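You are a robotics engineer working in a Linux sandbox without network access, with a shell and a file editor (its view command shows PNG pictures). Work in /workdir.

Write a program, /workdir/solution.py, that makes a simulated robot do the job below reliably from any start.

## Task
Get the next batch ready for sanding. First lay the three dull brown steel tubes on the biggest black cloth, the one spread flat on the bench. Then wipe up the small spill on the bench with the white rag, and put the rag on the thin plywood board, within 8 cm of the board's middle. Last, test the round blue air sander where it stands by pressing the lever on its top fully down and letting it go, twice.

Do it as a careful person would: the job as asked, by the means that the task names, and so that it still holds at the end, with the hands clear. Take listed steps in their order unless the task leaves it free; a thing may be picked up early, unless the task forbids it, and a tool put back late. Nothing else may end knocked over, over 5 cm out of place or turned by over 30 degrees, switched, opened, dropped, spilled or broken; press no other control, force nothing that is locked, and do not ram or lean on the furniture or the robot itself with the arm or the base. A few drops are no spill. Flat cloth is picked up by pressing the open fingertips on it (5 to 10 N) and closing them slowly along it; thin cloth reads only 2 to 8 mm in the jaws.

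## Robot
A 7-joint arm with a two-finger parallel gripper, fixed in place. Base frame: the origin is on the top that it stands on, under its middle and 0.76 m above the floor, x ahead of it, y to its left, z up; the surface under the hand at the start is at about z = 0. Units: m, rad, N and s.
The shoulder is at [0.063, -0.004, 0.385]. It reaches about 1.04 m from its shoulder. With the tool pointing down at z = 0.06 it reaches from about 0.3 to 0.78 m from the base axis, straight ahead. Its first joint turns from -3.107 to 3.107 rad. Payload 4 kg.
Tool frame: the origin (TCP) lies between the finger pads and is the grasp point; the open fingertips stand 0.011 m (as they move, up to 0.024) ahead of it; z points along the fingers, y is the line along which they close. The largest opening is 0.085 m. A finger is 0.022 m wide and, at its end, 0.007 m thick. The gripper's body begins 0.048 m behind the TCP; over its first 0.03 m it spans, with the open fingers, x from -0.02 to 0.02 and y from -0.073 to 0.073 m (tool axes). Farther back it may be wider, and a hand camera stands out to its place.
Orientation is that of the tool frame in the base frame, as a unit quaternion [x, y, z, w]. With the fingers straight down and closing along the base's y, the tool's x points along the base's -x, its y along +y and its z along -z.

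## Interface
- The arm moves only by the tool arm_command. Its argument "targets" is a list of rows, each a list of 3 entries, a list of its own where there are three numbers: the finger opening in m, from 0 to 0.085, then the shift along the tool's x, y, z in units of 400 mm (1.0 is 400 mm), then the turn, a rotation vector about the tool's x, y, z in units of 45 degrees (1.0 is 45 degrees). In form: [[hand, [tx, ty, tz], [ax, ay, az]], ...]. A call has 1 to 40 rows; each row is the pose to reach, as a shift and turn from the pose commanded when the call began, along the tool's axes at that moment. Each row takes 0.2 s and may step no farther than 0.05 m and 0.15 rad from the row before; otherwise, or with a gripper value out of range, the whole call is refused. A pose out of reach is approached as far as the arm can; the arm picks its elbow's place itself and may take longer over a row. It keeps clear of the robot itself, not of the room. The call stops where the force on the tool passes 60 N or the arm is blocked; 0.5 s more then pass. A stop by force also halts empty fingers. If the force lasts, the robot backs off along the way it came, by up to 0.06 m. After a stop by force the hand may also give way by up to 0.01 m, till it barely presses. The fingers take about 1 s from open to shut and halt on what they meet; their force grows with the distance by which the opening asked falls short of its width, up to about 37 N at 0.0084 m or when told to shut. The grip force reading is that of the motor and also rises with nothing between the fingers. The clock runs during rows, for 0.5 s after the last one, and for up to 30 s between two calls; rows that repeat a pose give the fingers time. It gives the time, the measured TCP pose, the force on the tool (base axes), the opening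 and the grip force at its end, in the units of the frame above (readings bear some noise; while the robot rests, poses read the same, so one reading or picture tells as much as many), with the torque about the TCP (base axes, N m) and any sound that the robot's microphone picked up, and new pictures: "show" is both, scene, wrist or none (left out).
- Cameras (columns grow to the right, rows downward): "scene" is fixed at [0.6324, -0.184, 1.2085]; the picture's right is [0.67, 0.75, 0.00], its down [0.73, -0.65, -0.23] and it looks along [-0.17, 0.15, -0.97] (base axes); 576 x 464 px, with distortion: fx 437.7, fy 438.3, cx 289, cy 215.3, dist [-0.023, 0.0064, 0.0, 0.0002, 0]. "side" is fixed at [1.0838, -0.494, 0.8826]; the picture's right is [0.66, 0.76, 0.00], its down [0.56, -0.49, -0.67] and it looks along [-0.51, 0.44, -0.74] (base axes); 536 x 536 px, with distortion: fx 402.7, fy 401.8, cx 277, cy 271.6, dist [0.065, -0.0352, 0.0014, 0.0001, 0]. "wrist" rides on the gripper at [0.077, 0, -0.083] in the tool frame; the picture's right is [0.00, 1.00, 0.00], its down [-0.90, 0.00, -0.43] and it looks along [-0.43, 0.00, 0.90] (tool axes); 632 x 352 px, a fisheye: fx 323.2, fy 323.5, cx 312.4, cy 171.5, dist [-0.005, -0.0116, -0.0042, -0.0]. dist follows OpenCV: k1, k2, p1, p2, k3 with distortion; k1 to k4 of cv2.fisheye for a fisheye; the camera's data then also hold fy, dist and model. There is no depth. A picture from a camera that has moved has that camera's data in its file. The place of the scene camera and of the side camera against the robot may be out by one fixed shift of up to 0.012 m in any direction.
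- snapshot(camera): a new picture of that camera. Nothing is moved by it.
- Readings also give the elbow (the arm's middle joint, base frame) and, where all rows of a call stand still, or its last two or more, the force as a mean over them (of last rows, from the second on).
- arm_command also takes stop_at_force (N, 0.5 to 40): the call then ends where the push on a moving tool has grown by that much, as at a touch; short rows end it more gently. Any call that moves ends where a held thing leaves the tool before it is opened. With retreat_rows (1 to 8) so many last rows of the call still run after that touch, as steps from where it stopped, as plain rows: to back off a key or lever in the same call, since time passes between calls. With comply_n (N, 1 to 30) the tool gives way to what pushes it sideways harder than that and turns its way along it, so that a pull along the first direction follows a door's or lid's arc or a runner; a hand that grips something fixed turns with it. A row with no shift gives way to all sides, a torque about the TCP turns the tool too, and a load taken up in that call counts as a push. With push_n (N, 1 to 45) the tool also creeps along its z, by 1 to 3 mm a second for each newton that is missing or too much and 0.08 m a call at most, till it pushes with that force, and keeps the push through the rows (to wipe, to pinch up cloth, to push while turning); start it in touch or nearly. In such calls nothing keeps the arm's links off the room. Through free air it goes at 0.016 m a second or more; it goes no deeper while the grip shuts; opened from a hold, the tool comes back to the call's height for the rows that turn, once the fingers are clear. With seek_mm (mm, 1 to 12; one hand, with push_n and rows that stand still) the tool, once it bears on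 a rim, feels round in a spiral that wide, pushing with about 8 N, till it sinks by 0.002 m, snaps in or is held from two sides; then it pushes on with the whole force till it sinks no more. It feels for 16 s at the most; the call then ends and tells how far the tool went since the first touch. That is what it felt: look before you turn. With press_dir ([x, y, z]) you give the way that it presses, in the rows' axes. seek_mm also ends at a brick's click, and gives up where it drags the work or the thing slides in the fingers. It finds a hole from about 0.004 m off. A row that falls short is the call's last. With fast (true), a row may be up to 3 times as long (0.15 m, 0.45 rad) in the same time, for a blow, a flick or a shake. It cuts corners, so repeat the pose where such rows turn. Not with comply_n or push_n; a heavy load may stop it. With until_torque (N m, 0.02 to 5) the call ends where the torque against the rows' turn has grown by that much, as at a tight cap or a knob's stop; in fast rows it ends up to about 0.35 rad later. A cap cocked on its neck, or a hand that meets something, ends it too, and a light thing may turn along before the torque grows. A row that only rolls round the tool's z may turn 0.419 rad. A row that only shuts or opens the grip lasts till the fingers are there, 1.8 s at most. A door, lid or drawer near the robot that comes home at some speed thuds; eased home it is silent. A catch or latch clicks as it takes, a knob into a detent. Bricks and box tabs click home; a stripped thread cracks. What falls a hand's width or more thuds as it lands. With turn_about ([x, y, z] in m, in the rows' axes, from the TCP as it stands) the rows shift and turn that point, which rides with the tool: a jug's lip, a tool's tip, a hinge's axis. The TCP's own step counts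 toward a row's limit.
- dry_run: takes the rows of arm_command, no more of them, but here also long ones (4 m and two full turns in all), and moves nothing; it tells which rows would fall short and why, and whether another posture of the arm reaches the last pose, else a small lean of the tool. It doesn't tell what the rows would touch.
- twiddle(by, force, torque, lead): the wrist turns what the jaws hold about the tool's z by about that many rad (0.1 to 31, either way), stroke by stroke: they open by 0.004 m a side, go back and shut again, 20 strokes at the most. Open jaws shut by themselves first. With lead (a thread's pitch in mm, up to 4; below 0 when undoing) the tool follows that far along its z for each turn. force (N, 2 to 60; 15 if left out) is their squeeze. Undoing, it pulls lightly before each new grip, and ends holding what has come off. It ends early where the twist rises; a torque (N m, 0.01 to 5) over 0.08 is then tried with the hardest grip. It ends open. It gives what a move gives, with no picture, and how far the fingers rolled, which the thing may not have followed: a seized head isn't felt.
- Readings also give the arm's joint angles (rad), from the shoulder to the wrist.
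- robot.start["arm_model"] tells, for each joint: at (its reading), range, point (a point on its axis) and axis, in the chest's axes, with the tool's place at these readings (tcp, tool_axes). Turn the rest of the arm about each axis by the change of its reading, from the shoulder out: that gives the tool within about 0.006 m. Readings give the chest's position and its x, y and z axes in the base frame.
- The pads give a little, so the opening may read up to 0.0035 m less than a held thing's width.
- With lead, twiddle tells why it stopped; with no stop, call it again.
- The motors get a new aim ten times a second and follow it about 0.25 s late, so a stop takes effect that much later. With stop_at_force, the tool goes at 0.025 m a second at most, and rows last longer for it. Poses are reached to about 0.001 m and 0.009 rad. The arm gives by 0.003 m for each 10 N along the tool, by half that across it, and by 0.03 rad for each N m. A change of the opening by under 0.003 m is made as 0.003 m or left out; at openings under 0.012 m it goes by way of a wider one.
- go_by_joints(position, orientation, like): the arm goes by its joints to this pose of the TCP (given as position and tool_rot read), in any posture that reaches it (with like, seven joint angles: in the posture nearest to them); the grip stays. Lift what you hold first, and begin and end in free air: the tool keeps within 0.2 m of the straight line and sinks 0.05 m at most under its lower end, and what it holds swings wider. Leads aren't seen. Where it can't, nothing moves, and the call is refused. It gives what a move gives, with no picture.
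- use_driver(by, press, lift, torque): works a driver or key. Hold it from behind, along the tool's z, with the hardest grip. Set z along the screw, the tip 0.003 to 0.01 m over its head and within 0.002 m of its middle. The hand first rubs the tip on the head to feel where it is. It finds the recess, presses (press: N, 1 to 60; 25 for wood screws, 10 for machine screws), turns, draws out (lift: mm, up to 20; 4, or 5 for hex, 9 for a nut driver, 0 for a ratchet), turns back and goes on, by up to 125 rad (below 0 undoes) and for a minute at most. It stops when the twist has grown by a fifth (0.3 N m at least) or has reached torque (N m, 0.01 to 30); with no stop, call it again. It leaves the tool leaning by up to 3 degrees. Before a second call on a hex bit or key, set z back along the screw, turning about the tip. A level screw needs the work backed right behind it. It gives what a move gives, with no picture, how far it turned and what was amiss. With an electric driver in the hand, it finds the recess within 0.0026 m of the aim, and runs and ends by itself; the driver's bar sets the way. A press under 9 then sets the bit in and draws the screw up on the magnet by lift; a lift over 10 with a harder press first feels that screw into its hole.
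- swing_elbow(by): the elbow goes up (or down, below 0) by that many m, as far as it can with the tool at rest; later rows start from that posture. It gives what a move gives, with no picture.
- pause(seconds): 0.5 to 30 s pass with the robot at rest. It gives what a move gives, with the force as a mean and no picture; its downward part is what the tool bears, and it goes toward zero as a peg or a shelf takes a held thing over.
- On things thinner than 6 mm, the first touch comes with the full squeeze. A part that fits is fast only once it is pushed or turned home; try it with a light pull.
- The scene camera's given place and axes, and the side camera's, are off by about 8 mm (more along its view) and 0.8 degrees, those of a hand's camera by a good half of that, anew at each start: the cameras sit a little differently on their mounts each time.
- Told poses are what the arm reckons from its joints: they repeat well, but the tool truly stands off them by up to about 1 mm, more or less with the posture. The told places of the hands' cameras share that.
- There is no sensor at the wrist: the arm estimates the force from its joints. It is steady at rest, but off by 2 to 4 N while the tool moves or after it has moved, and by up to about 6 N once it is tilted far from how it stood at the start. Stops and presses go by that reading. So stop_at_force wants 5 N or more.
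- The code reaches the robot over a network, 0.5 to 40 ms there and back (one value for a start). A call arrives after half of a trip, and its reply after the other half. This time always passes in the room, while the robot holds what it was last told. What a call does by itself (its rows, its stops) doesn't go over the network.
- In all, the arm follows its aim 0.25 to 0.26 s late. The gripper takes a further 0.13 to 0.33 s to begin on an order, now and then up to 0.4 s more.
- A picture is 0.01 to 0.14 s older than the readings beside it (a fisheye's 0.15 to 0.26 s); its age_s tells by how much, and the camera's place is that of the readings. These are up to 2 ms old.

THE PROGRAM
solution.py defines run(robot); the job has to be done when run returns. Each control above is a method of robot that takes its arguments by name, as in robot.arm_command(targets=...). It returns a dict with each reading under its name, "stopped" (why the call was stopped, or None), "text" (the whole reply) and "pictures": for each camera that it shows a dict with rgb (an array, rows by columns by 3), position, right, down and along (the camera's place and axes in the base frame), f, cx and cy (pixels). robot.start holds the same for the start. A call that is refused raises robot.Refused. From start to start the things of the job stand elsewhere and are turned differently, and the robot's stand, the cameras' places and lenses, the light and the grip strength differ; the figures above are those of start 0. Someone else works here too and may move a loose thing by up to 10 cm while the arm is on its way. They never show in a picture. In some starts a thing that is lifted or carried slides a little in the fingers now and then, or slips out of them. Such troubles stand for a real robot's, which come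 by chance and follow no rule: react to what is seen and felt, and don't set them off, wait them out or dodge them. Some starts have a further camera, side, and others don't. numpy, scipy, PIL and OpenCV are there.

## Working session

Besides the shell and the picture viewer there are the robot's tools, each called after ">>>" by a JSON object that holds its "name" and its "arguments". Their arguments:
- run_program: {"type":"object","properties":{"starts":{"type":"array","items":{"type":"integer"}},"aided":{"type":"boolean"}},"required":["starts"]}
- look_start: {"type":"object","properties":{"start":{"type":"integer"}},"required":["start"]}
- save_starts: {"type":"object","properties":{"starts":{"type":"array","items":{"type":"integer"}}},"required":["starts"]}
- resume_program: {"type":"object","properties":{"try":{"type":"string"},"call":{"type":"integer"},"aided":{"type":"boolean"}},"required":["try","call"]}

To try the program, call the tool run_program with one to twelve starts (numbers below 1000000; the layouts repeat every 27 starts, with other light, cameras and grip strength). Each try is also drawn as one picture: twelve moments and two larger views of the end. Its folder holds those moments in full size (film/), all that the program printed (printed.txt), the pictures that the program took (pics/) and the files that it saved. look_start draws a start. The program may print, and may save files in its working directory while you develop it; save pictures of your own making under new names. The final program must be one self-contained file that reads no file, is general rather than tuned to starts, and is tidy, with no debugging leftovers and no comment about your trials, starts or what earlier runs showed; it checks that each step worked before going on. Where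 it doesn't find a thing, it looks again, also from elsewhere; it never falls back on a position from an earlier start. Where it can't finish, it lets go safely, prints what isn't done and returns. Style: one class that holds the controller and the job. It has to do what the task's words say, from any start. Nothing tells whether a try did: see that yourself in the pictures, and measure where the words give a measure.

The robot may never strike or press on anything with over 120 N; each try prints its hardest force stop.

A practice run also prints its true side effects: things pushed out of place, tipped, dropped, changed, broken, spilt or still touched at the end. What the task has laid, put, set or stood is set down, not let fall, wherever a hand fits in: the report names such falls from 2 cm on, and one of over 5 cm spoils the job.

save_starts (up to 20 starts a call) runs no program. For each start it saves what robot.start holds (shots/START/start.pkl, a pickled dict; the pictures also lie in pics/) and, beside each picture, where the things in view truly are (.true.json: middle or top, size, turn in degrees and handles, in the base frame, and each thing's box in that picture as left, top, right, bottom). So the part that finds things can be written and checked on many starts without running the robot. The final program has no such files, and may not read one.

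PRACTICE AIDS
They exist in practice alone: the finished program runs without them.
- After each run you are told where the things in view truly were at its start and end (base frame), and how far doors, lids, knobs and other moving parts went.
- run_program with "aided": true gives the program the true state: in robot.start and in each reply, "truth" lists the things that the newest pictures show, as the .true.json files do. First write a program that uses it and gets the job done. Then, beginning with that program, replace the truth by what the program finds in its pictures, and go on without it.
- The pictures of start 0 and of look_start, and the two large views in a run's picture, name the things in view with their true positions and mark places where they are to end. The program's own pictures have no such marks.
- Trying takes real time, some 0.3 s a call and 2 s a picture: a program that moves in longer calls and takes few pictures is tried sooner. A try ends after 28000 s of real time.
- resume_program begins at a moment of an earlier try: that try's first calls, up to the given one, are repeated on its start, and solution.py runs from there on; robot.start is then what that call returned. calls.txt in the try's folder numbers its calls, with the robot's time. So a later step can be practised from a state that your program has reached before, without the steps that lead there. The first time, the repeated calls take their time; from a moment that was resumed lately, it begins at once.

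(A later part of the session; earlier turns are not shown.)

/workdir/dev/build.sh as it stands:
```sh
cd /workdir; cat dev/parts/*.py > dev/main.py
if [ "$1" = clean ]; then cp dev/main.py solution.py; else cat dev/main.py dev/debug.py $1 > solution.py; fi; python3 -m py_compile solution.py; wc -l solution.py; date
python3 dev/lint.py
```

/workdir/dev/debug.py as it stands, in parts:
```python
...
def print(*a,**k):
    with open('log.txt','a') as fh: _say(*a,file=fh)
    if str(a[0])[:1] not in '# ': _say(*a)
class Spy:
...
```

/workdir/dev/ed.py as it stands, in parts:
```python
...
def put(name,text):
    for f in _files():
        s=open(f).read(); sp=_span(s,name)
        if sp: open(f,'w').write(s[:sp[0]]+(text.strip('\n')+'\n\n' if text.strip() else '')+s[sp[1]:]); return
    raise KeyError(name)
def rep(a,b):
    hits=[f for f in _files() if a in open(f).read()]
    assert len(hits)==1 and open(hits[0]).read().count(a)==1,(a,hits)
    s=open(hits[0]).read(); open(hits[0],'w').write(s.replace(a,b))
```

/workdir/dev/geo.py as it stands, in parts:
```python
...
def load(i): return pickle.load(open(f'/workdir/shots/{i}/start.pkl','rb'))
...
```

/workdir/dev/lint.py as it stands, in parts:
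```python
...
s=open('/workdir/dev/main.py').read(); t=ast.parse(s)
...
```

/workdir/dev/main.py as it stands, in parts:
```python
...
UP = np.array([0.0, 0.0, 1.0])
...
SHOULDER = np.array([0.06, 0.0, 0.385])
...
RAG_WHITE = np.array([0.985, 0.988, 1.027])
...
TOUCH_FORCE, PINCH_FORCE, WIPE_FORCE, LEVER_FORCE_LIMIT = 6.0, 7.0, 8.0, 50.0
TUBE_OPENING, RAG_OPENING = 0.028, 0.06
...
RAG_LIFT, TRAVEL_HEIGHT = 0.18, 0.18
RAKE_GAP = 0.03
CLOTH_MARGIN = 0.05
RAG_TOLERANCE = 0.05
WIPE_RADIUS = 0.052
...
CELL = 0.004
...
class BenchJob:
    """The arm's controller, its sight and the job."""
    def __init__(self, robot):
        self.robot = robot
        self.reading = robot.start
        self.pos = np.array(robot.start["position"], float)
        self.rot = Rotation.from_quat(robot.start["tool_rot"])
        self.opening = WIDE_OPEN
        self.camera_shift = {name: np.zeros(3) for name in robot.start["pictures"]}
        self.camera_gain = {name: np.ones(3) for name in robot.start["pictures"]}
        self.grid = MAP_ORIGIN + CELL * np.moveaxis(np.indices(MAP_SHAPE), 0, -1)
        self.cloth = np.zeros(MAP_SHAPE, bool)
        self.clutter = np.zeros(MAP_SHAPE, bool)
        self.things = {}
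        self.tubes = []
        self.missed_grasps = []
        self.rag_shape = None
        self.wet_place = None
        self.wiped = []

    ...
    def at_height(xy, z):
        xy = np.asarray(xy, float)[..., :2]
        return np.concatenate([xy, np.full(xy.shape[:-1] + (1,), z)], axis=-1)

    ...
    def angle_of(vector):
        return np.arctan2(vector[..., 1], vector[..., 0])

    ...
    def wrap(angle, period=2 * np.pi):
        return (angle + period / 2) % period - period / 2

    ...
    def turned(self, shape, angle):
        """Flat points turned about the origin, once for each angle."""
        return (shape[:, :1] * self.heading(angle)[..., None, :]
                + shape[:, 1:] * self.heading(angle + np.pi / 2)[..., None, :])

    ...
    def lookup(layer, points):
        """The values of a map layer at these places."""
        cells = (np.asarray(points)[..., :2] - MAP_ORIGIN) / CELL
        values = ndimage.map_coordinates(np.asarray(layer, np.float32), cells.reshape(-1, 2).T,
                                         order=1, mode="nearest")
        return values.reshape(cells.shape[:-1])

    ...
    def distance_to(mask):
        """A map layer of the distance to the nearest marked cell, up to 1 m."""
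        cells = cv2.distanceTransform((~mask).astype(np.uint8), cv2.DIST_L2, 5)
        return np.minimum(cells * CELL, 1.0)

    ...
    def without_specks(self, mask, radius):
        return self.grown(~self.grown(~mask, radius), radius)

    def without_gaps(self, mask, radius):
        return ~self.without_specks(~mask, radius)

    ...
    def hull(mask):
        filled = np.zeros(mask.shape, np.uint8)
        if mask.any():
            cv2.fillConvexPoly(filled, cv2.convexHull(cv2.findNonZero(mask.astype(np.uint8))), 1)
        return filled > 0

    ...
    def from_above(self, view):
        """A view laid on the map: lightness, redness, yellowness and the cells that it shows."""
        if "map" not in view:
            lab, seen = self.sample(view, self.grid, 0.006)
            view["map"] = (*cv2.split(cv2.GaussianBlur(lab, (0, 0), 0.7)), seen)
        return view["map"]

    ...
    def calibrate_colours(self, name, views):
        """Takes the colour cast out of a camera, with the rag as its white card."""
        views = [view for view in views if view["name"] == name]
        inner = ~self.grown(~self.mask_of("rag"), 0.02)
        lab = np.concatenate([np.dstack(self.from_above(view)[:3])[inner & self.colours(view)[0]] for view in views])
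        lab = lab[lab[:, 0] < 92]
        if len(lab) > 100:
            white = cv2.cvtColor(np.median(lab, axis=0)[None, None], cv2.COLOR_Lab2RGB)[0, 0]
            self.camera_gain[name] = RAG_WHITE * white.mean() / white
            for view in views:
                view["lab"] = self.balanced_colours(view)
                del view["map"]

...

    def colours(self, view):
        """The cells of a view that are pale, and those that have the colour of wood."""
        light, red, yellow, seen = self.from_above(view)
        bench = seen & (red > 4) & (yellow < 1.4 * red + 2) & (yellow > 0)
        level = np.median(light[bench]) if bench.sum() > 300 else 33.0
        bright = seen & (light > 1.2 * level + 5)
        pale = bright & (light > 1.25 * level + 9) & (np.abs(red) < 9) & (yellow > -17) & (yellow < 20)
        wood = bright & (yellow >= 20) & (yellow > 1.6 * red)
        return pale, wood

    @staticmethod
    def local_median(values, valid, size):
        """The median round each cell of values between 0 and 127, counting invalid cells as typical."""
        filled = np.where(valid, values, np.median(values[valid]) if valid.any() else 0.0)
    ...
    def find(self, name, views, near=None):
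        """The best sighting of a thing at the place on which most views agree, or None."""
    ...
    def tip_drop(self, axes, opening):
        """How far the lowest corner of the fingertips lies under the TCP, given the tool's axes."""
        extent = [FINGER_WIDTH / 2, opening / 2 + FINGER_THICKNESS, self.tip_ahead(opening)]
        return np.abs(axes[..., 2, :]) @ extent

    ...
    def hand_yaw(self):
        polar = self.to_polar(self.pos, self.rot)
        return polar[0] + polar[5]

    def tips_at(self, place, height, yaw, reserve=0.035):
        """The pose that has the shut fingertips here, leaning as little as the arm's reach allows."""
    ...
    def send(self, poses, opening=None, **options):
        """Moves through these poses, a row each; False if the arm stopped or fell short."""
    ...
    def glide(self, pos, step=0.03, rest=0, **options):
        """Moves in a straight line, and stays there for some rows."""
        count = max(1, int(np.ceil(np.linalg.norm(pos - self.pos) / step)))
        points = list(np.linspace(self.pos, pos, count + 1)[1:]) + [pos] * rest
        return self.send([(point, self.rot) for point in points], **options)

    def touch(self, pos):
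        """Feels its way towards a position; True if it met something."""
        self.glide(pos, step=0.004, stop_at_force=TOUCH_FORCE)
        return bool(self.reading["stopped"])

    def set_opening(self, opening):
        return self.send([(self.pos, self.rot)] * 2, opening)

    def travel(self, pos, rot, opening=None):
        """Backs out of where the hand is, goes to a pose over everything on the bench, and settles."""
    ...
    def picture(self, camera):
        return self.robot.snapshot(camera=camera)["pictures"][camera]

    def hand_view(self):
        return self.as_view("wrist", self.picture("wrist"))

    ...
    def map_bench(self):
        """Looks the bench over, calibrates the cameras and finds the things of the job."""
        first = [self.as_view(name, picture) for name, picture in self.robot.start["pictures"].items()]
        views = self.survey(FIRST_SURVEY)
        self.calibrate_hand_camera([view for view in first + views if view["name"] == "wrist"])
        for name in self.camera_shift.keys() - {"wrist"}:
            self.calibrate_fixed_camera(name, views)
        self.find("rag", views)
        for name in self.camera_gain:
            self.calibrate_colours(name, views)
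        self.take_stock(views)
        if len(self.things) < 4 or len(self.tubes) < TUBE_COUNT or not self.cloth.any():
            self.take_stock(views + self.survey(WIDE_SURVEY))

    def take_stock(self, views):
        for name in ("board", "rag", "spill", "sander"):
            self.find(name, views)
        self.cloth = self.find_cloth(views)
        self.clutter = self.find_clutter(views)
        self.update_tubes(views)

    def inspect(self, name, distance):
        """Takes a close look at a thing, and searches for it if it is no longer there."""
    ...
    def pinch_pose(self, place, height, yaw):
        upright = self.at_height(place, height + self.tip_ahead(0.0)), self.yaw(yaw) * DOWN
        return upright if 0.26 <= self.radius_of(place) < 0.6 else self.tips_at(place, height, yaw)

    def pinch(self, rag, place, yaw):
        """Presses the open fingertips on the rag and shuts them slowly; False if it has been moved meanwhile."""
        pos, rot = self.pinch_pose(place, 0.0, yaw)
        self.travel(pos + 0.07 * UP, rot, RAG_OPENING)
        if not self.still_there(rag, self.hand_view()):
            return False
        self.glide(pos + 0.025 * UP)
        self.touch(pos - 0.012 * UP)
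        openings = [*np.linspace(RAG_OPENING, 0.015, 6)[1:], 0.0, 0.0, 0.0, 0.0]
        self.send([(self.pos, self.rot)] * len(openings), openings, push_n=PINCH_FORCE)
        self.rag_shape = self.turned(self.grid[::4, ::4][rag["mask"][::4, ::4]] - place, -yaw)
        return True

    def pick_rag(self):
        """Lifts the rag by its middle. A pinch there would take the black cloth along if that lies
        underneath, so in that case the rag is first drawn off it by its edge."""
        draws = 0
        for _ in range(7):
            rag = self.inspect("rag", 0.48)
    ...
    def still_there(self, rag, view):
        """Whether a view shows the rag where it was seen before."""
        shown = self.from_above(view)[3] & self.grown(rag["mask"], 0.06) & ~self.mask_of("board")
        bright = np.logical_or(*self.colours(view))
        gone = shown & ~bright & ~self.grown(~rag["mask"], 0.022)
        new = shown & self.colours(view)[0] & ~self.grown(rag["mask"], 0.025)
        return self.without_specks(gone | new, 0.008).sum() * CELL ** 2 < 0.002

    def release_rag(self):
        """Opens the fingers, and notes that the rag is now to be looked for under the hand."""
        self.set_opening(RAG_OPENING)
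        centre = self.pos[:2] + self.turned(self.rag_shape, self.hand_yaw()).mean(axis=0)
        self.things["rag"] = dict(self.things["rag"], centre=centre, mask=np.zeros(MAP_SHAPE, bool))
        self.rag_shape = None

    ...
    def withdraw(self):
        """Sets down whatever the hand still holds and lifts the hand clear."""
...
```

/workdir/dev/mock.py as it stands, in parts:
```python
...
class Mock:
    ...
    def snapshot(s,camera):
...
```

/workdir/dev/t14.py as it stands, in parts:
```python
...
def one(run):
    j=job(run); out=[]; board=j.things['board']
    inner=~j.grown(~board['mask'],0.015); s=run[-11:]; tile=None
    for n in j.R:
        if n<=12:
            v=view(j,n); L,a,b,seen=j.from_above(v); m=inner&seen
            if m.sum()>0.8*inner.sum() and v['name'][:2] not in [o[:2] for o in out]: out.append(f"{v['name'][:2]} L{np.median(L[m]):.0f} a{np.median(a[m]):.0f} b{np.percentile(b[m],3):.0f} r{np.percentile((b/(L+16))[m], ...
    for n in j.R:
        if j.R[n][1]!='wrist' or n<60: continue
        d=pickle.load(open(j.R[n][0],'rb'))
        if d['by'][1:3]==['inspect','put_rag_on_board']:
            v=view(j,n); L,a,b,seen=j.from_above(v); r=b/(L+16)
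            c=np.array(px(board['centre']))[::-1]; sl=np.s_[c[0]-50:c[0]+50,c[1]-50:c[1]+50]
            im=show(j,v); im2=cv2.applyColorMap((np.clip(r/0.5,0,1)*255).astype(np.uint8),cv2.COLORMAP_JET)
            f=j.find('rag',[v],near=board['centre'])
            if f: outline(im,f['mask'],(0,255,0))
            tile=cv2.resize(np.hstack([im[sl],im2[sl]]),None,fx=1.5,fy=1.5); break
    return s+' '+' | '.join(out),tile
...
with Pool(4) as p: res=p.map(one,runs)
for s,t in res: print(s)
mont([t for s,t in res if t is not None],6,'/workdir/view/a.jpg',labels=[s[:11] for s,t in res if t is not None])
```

View /workdir/view/a.jpg

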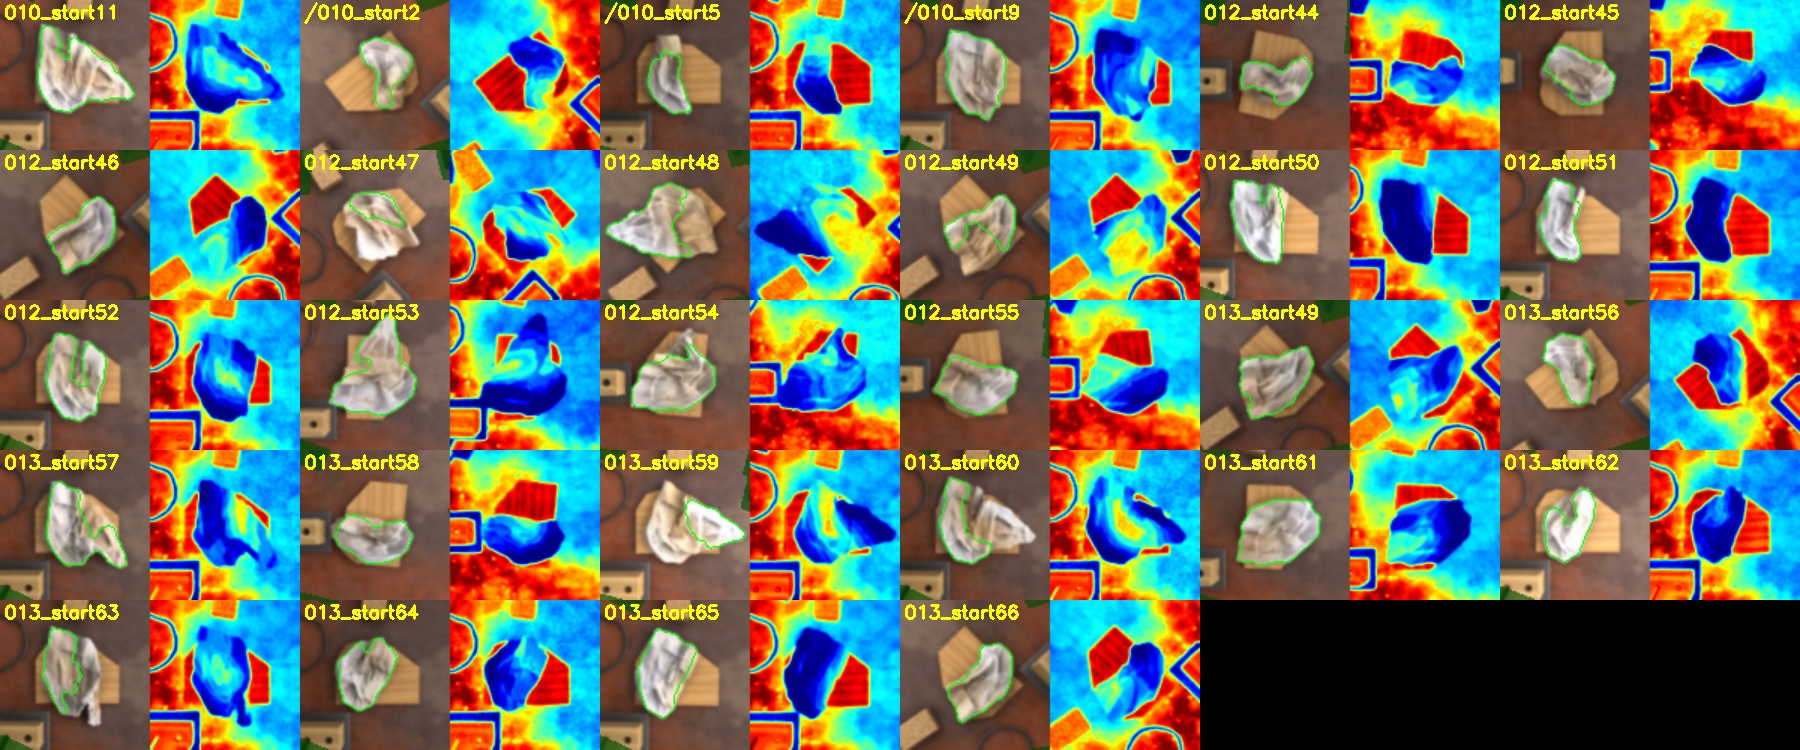

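```bash
cd /workdir/dev; cat ed.py; python3 - <<'E'
from ed import *
put('colours','''    def colours(self, view):
        """The cells of a view that are pale like the rag, stained as it may be by now, and those like wood."""
        light, red, yellow, seen = self.from_above(view)
        bench = seen & (red > 4) & (yellow < 1.4 * red + 2) & (yellow > 0)
        level = np.median(light[bench]) if bench.sum() > 300 else 33.0
        bright = seen & (light > 1.25 * level + 9)
        pale = bright & (np.abs(red) < 9) & (yellow > -17) & (yellow < 20)
        if self.wiped:
            stained = bright & (red < 12) & (yellow > 1.5 * red) & (yellow < 0.35 * (light + 16)) & ~self.clutter
            pale = self.without_gaps(pale | self.without_specks(pale | stained, 0.006), 0.012)
        wood = seen & ~pale & (light > 1.2 * level + 5) & (yellow >= 20) & (yellow > 1.6 * red)
        return pale, wood
''')
rep('''            self.camera_gain[name] = RAG_WHITE * white.mean() / white''','''            self.camera_gain[name] *= RAG_WHITE * white.mean() / white''')
rep('''        self.find("rag", views)
        for name in self.camera_gain:
            self.calibrate_colours(name, views)
        self.take_stock(views)
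''','''        self.take_stock(views)
''')
rep('''    def take_stock(self, views):
''','''    def take_stock(self, views):
        self.find("rag", views)
        for name in self.camera_gain:
            self.calibrate_colours(name, views)
''')
E
sed -i "s/            v=view(j,n); L,a,b,seen=j.from_above(v); r=b/            j.wiped=[0]; v=view(j,n); L,a,b,seen=j.from_above(v); r=b/; s/for s,t in res: print(s)//" t14.py; python3 t14.py
```

```text
import re,glob
def _files(): return sorted(glob.glob('/workdir/dev/parts/*.py'))
def _span(s,name):
    m=re.search(r'(    @staticmethod\n)?    def %s\('%name,s)
    if not m: return None
    e=re.search(r'\n(    @|    def |    # -----|\ndef )',s[m.end():])
    return m.start(),(m.end()+e.start()+1 if e else len(s))
def put(name,text):
    for f in _files():
        s=open(f).read(); sp=_span(s,name)
        if sp: open(f,'w').write(s[:sp[0]]+(text.strip('\n')+'\n\n' if text.strip() else '')+s[sp[1]:]); return
    raise KeyError(name)
def rep(a,b):
    hits=[f for f in _files() if a in open(f).read()]
    assert len(hits)==1 and open(hits[0]).read().count(a)==1,(a,hits)
    s=open(hits[0]).read(); open(hits[0],'w').write(s.replace(a,b))
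```

View /workdir/view/a.jpg

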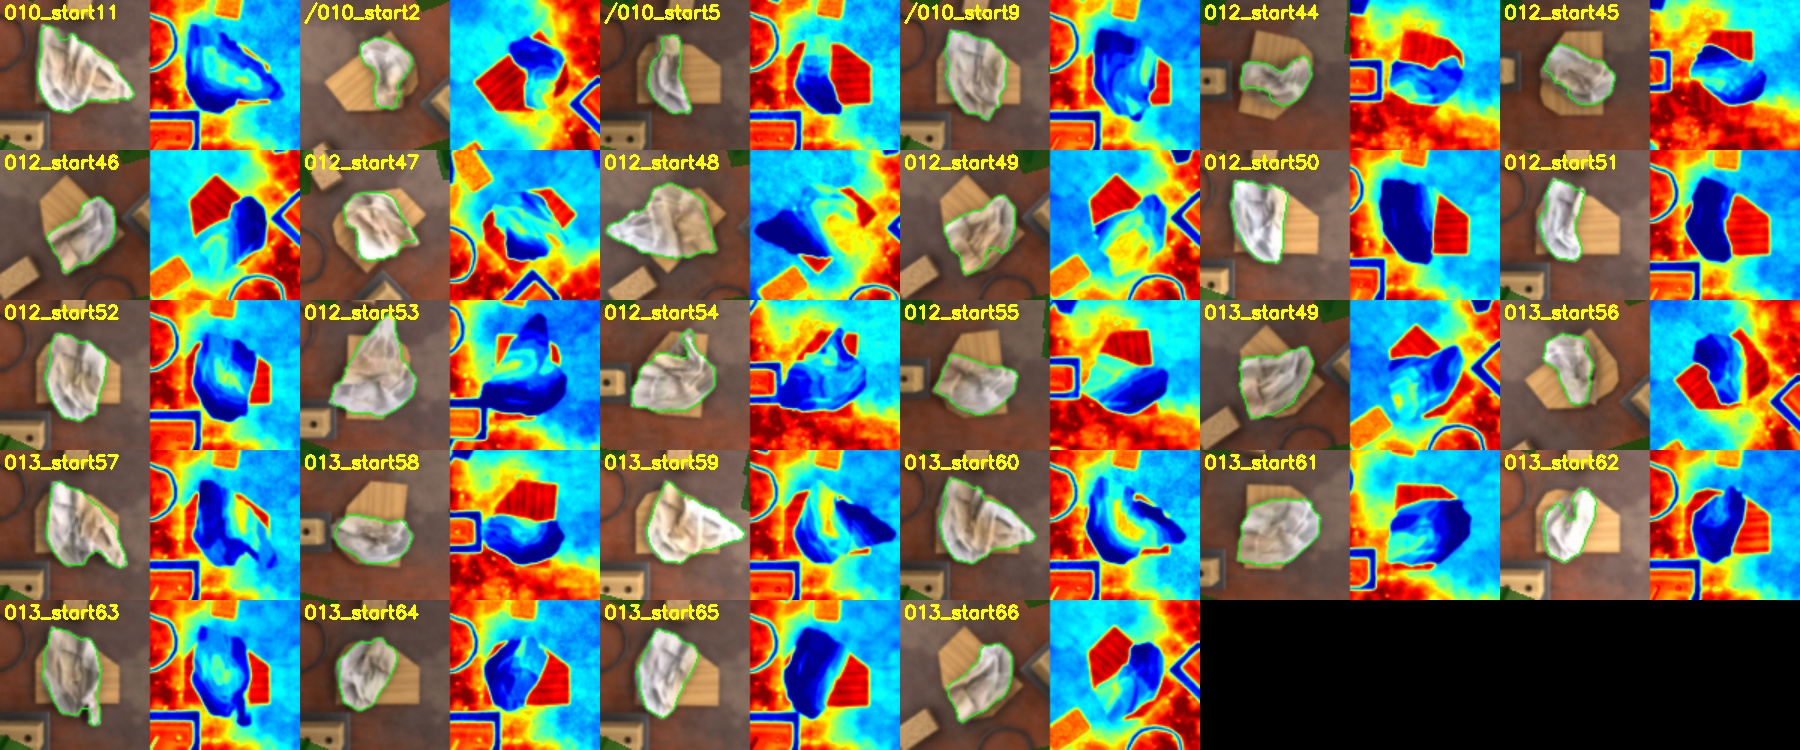

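```bash
cd /workdir/dev; cat > x_pinch.py <<'E'


def run(robot):
    spy=Spy(robot); j=spy.job=BenchJob(spy); j.map_bench()
    rag=j.inspect('rag',0.48)
    depth=j.distance_to(~j.hull(j.cloth)); inside=j.distance_to(~rag['mask'])
    k=np.unravel_index(np.minimum(depth+0.01,inside).argmax(),depth.shape); place=j.grid[k]
    lengthwise=np.linalg.eigh(np.cov(j.grid[rag['mask']].T))[1][:,1]
    az=j.angle_of(place-SHOULDER[:2]); yaw=az+j.wrap(j.angle_of(lengthwise)+np.pi/2-az,np.pi)
    print('place',place,depth[k],inside[k],yaw)
    pos,rot=j.pinch_pose(place,0.0,yaw)
    for h in (0.010,0.007,0.005,0.003,0.0015):
        j.travel(pos+0.06*UP,rot,RAG_OPENING)
        at=lambda o: j.at_height(pos,h+j.tip_drop(rot.as_matrix(),o))
        j.glide(at(RAG_OPENING),step=0.01,rest=2); f0=j.reading['wrist_force']
        op=[*np.linspace(RAG_OPENING,0.015,6)[1:],0,0,0,0]
        j.send([(at(o),rot) for o in op],op); w=j.reading['width']
        j.glide(j.pos+0.05*UP,step=0.01,rest=1)
        r=robot.snapshot(camera='side')
        print('h',h,'F',f0,'width',w,j.reading['width'],[(t['name'],t.get('centre')) for t in r.get('truth',[]) if 'rag' in t['name'] or 'cloth' in t['name']])
        j.picture('side'); j.picture('wrist')
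        j.glide(at(0)+0.006*UP,step=0.015); j.set_opening(RAG_OPENING)
    j.withdraw()
E
bash build.sh dev/x_pinch.py
```

```text
1484 solution.py
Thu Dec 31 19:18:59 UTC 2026
UNDEFINED run {'refusal'}
```

>>> {"name": "run_program", "arguments": {"starts": [3,2], "aided": true}}

```text
start 3: the program ran to its end; ended at 128 s after 60 calls; force stops 0; side effects: white rag was laid on the spill, not wiped over it; picture: runs/014_start3/film.png
truly, at the start (base frame, m): dull steel tube middle [0.869, 0.167, 0.006], turned -70.0 degrees; black work cloth middle [0.404, 0.318, 0.001], its own corners [[0.051, 0.54, 0.001], [0.105, 0.115, 0.001], [0.733, 0.19, 0.001], [0.725, 0.548, 0.001]], 100% lying open; dull steel tube middle [0.599, -0.029, 0.006], turned 5.0 degrees; dull steel tube middle [0.592, -0.078, 0.006], turned 180.0 degrees; white rag middle [0.278, 0.115, 0.011], its own corners [[0.121, 0.116, 0.002], [0.2, 0.057, 0.001], [0.452, 0.034, 0.001], [0.335, 0.219, 0.001]], 90% lying open; plywood offcut middle [0.55, -0.25, 0.005], turned 0.0 degrees; sander lever middle [0.18, -0.271, 0.107], turned to -11.0 degrees (shut -11.0, open 1.0); sanding block middle [0.35, -0.24, 0.015], turned -10.0 degrees; tube stand middle [0.71, -0.415, 0.038], turned -90.0 degrees; pressure knob middle [0.536, -0.623, 0.218], turned to 210.0 degrees (shut 0.0, open 270.0); air sander middle [0.18, -0.284, 0.058], turned -90.0 degrees; blow gun middle [0.3, -0.446, 0.011], turned -90.0 degrees; black air hose middle [0.428, -0.534, 0.011]; sander pad middle [0.18, -0.26, 0.008], turned to -0.0 degrees (shut 0.0, open 360.0); blow gun trigger middle [0.27, -0.466, 0.011], turned to -0.0 degrees (shut 0.0, open 15.0); used P240 sanding disc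 middle [0.18, -0.26, 0.0], turned -90.0 degrees
truly, at the end (base frame, m): dull steel tube middle [0.869, 0.167, 0.006], turned -70.0 degrees; black work cloth middle [0.404, 0.318, 0.001], its own corners [[0.051, 0.54, 0.001], [0.107, 0.114, 0.001], [0.733, 0.19, 0.001], [0.725, 0.548, 0.001]], 100% lying open; dull steel tube middle [0.599, -0.029, 0.006], turned 5.0 degrees; dull steel tube middle [0.592, -0.078, 0.006], turned 180.0 degrees; white rag middle [0.279, 0.121, 0.011], its own corners [[0.123, 0.124, 0.002], [0.202, 0.064, 0.001], [0.453, 0.041, 0.001], [0.334, 0.226, 0.005]], 89% lying open; plywood offcut middle [0.55, -0.25, 0.005], turned 0.0 degrees; sander lever middle [0.18, -0.271, 0.107], turned to -11.0 degrees (shut -11.0, open 1.0); sanded steel tube middle [0.229, 0.487, 0.018], turned -13.0 degrees; sanded steel tube middle [0.233, 0.479, 0.007], turned -13.0 degrees; sanded steel tube middle [0.24, 0.498, 0.018], turned -13.0 degrees; sanded steel tube middle [0.24, 0.491, 0.007], turned -13.0 degrees; sanded steel tube middle [0.248, 0.503, 0.007], turned -13.0 degrees; sanded steel tube middle [0.238, 0.512, 0.018], turned -13.0 degrees; sanded steel tube middle [0.245, 0.531, 0.028], turned -13.0 degrees
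truly, parts that move: sander lever turns from -11 (shut) to 1 (open) degrees: -11 at the start, -11 to -11 on the way, -11 at the end; pressure knob turns from 0 (shut) to 270 (open) degrees: 210 at the start, 210 to 210 on the way, 210 at the end; sander pad turns from 0 (shut) to 360 (open) degrees: -0 at the start, -0 to -0 on the way, -0 at the end; blow gun trigger turns from 0 (shut) to 15 (open) degrees: -0 at the start, -0 to -0 on the way, -0 at the end; red air valve turns from 90 (shut) to 0 (open) degrees: 0 at the start, 0 to 0 on the way, 0 at the end
place [0.308 0.172] 0.040000003 0.0511504 1.4242917793519732
h 0.01 F [1.9, -1.1, -0.4] width 0.0 0.0 [('black work cloth', [0.404, 0.318, 0.001]), ('white rag', [0.278, 0.115, 0.011])]
h 0.007 F [2.0, -2.1, -0.8] width 0.0 0.0 [('black work cloth', [0.404, 0.318, 0.001]), ('white rag', [0.278, 0.116, 0.011])]
h 0.005 F [1.8, -0.5, 0.2] width 0.0 0.0 [('black work cloth', [0.404, 0.318, 0.001]), ('white rag', [0.279, 0.117, 0.011])]
h 0.003 F [2.4, -0.4, 1.7] width 0.0 0.0 [('black work cloth', [0.404, 0.318, 0.001]), ('white rag', [0.28, 0.118, 0.011])]
h 0.0015 F [3.0, -0.3, 1.1] width 0.0051 0.0 [('black work cloth', [0.404, 0.318, 0.001]), ('white rag', [0.279, 0.121, 0.011])]

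start 2: the program ran to its end; ended at 123 s after 60 calls; force stops 0; side effects: white rag was laid on the spill, not wiped over it; picture: runs/014_start2/film.png
truly, at the start (base frame, m): dull steel tube middle [0.186, 0.319, 0.006], turned -12.0 degrees; black work cloth middle [0.267, -0.363, 0.001], its own corners [[0.36, -0.77, 0.001], [0.623, -0.431, 0.001], [0.125, -0.04, 0.001], [-0.123, -0.299, 0.001]], 100% lying open; dull steel tube middle [0.404, 0.002, 0.006], turned -47.0 degrees; dull steel tube middle [0.412, 0.04, 0.006], turned 135.0 degrees; white rag middle [0.5, -0.309, 0.011], its own corners [[0.61, -0.421, 0.002], [0.596, -0.323, 0.001], [0.435, -0.129, 0.001], [0.386, -0.342, 0.001]], 90% lying open; plywood offcut middle [0.482, 0.154, 0.005], turned -142.0 degrees; sander lever middle [0.842, -0.105, 0.107], turned to -11.0 degrees (shut -11.0, open 1.0); tube stand middle [0.569, 0.371, 0.038], turned 45.0 degrees; sanding block middle [0.7, -0.007, 0.015], turned 125.0 degrees; pressure knob middle [0.84, 0.395, 0.218], turned to 210.0 degrees (shut 0.0, open 270.0)
truly, at the end (base frame, m): dull steel tube middle [0.186, 0.319, 0.006], turned -12.0 degrees; black work cloth middle [0.268, -0.363, 0.001], its own corners [[0.36, -0.77, 0.001], [0.621, -0.429, 0.001], [0.128, -0.041, 0.001], [-0.121, -0.298, 0.001]], 100% lying open; dull steel tube middle [0.404, 0.002, 0.006], turned -47.0 degrees; dull steel tube middle [0.412, 0.04, 0.006], turned 135.0 degrees; white rag middle [0.489, -0.311, 0.011], its own corners [[0.579, -0.437, 0.002], [0.58, -0.338, 0.001], [0.446, -0.125, 0.001], [0.378, -0.334, 0.006]], 89% lying open; plywood offcut middle [0.482, 0.154, 0.005], turned -142.0 degrees; sander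 lever middle [0.842, -0.105, 0.107], turned to -11.0 degrees (shut -11.0, open 1.0)
truly, parts that move: sander lever turns from -11 (shut) to 1 (open) degrees: -11 at the start, -11 to -11 on the way, -11 at the end; pressure knob turns from 0 (shut) to 270 (open) degrees: 210 at the start, 210 to 210 on the way, 210 at the end
place [ 0.436 -0.316] 0.042387597 0.052725594 0.6387375216762167
h 0.01 F [1.4, 1.3, -0.1] width 0.0 0.0 [('black work cloth', [0.267, -0.363, 0.001]), ('white rag', [0.496, -0.306, 0.011])]
h 0.007 F [1.0, -0.6, -1.3] width 0.0 0.0 [('black work cloth', [0.267, -0.363, 0.001]), ('white rag', [0.494, -0.306, 0.011])]
h 0.005 F [1.2, 2.2, 0.7] width 0.0 0.0 [('black work cloth', [0.267, -0.363, 0.001]), ('white rag', [0.493, -0.306, 0.011])]
h 0.003 F [0.2, -0.3, -0.1] width 0.0009 0.0 [('black work cloth', [0.267, -0.363, 0.001]), ('white rag', [0.493, -0.306, 0.011])]
h 0.0015 F [1.5, -0.7, 0.0] width 0.002 0.002 [('black work cloth', [0.268, -0.363, 0.001]), ('white rag', [0.481, -0.312, 0.026])]
```

```bash
cd /workdir/dev; grep -n "left the tool" -r ../runs/*/log.txt ../runs/*/printed.txt | head -5 | cut -c1-330; ls ../shots | tr '\n' ' '; python3 - <<'E'
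from ed import *
put('pinch','''    def pinch(self, rag, place, yaw):
        """Presses the open fingertips on the rag and shuts them slowly; False if it has been moved meanwhile.
        Over the black cloth they only graze it, so as to take the rag alone."""
        pos, rot = self.pinch_pose(place, 0.0, yaw)
        self.travel(pos + 0.07 * UP, rot, RAG_OPENING)
        if not self.still_there(rag, self.hand_view()):
            return False
        self.glide(pos + 0.025 * UP)
        self.touch(pos - 0.012 * UP)
        openings = [*np.linspace(RAG_OPENING, 0.015, 6)[1:], 0.0, 0.0, 0.0, 0.0]
        if self.lookup(self.hull(self.cloth), place) > 0.5:
            tips = self.pos - (self.tip_drop(rot.as_matrix(), RAG_OPENING) + GRAZE_DEPTH) * UP
            self.send([(tips + self.tip_drop(rot.as_matrix(), opening) * UP, rot) for opening in openings], openings)
        else:
            self.send([(self.pos, self.rot)] * len(openings), openings, push_n=PINCH_FORCE)
        self.rag_shape = self.turned(self.grid[::4, ::4][rag["mask"][::4, ::4]] - place, -yaw)
        return True
''')
rep('CLOTH_MARGIN = 0.05\n','CLOTH_MARGIN, GRAZE_DEPTH = 0.05, 0.0015\n')
E
cat > x_inject_src.py <<'E'


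MODES=__MODES__
class Inject(Spy):
    drops={}
    def __getattr__(s,name):
        call=Spy.__getattr__(s,name)
        if name!='arm_command': return call
        def w(**kw):
            f=sys._getframe(1); st=[]
            while f and len(st)<2:
                if f.f_code.co_name not in('send','w'): st.append(f.f_code.co_name)
                f=f.f_back
            key='<'.join(st); rows=kw['targets']
            if s.drops.get(key) and len(rows)>3 and s.last['width']>0.0006 and rows[0][0]==0:
                frac=s.drops[key].pop(0)
                if frac:
                    k=max(1,int(len(rows)*frac)); last=rows[k-1]
                    print('   INJECT drop',key)
                    r=call(targets=(rows[:k]+[[0.035]+last[1:]]*2+[[0.0]+last[1:]]*2)[-40:] if k<=36 else rows[:36]+[[0.035]+rows[35][1:]]*2+[[0.0]+rows[35][1:]]*2)
                    return dict(r,stopped='the held thing left the tool')
            return call(**kw)
        return w
def shift_thing(j,name,d):
    t=j.things[name]; c=np.round(np.array(d)/CELL).astype(int)
    j.things[name]=dict(t,centre=t['centre']+c*CELL,mask=np.roll(t['mask'],c,(0,1))); print('   INJECT stale',name)
def run(robot):
    mode=MODES[round(robot.start['pictures']['scene']['f'],2)]; print('mode',mode)
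    spy=Inject(robot)
    if 'noside' in mode: spy.start=dict(robot.start,pictures={k:v for k,v in robot.start['pictures'].items() if k!='side'})
    j=spy.job=BenchJob(spy)
    def before(name,fn):
        f=getattr(j,name); done=[]
        def w(*a,**k):
            if not done: done.append(1); fn(*a)
            return f(*a,**k)
        setattr(j,name,w)
    if 'stale' in mode:
        def tube(t): t['centre']=t['centre']+np.array(mode['stale'][0]); t['angle']+=0.15; print('   INJECT stale tube')
        before('move_tube',tube)
        before('put_rag_on_board',lambda: shift_thing(j,'board',mode['stale'][1]))
        before('test_sander',lambda: shift_thing(j,'sander',mode['stale'][2]))
    if 'oncloth' in mode:
        def move():
            j.pick_rag(); c=j.grid[j.cloth].mean(axis=0); r0=pickle.load(open('map.pkl','rb'))['things']['rag']['centre']
            n=j.things['spill']['centre']-r0; n/=-np.linalg.norm(n)
            pos,rot=j.tips_at(r0+mode['oncloth']*j.turned(n[None],-0.35)[0],0.0,j.hand_yaw())
            j.travel(pos+RAG_LIFT*UP,rot); j.glide(pos+0.02*UP); j.touch(pos-0.004*UP); j.release_rag(); j.inspect('rag',0.5); print('   INJECT rag on cloth')
        before('lay_tubes',move)
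    spy.drops={k:list(v) for k,v in mode.get('drops',{}).items()}
    j.run()
E
cat > mkinject.py <<'E'
import pickle,sys
def make(modes):
    M={round(float(pickle.load(open(f'/workdir/shots/{k}/start.pkl','rb'))['pictures']['scene']['f']),2):v for k,v in modes.items()}
    assert len(M)==len(modes)
    open('/workdir/dev/x_inject.py','w').write(open('/workdir/dev/x_inject_src.py').read().replace('__MODES__',repr(M)))
E
python3 - <<'E'
from mkinject import make
T='move_tube<lay_tubes'
make({3:dict(noside=1,stale=[(0.03,0.07),(0.06,0.06),(0.07,-0.05)]),
      12:dict(noside=1,stale=[(-0.06,-0.05),(-0.08,0.03),(-0.06,0.06)]),
      4:dict(drops={T:[0.5],'travel<look_past_rag':[0.5]}),
      6:dict(oncloth=0.09), 2:dict(oncloth=0.07),
      19:dict(noside=1,drops={T:[0,0.7],'travel<rub':[0.7]}),
      20:dict(noside=1,drops={T:[0,0,0.85],'lower_rag_onto_board<put_rag_on_board':[0.2]}),
      7:dict(drops={T:[0.35,0,0.75],'rub<wipe_spill':[0.4]})})
E
bash build.sh dev/x_inject.py
```

```text
../runs/014_start3/log.txt:57:#50 glide<run t=123.0 p=[0.3074, 0.1715, 0.0512] F=[1.0, -0.8, -1.1] w=0.0 q=[0.6, 0.8, 0.0, 2.3, 0.7, -0.0, 0.1] ['stopped in row 4: the held thing left the tool; the commanded pose is now the measured one']
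../runs/007_start9/printed.txt:76:#73 grip_tube<move_tube t=121.2 p=[0.9316, 0.2067, 0.0244] F=[-1.2, 1.2, -1.9] w=0.0 q=[0.3, 1.6, 0.6, 0.4, -0.8, 0.6, -1.4] ['stopped in row 7: the held thing left the tool; the commanded pose is now the measured one']
0 1 10 11 12 13 14 15 16 17 18 19 2 20 21 22 23 24 25 26 27 28 29 3 30 31 32 33 34 35 36 37 38 39 4 5 6 7 8 9 1517 solution.py
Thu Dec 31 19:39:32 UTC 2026
UNDEFINED run {'refusal'}
```

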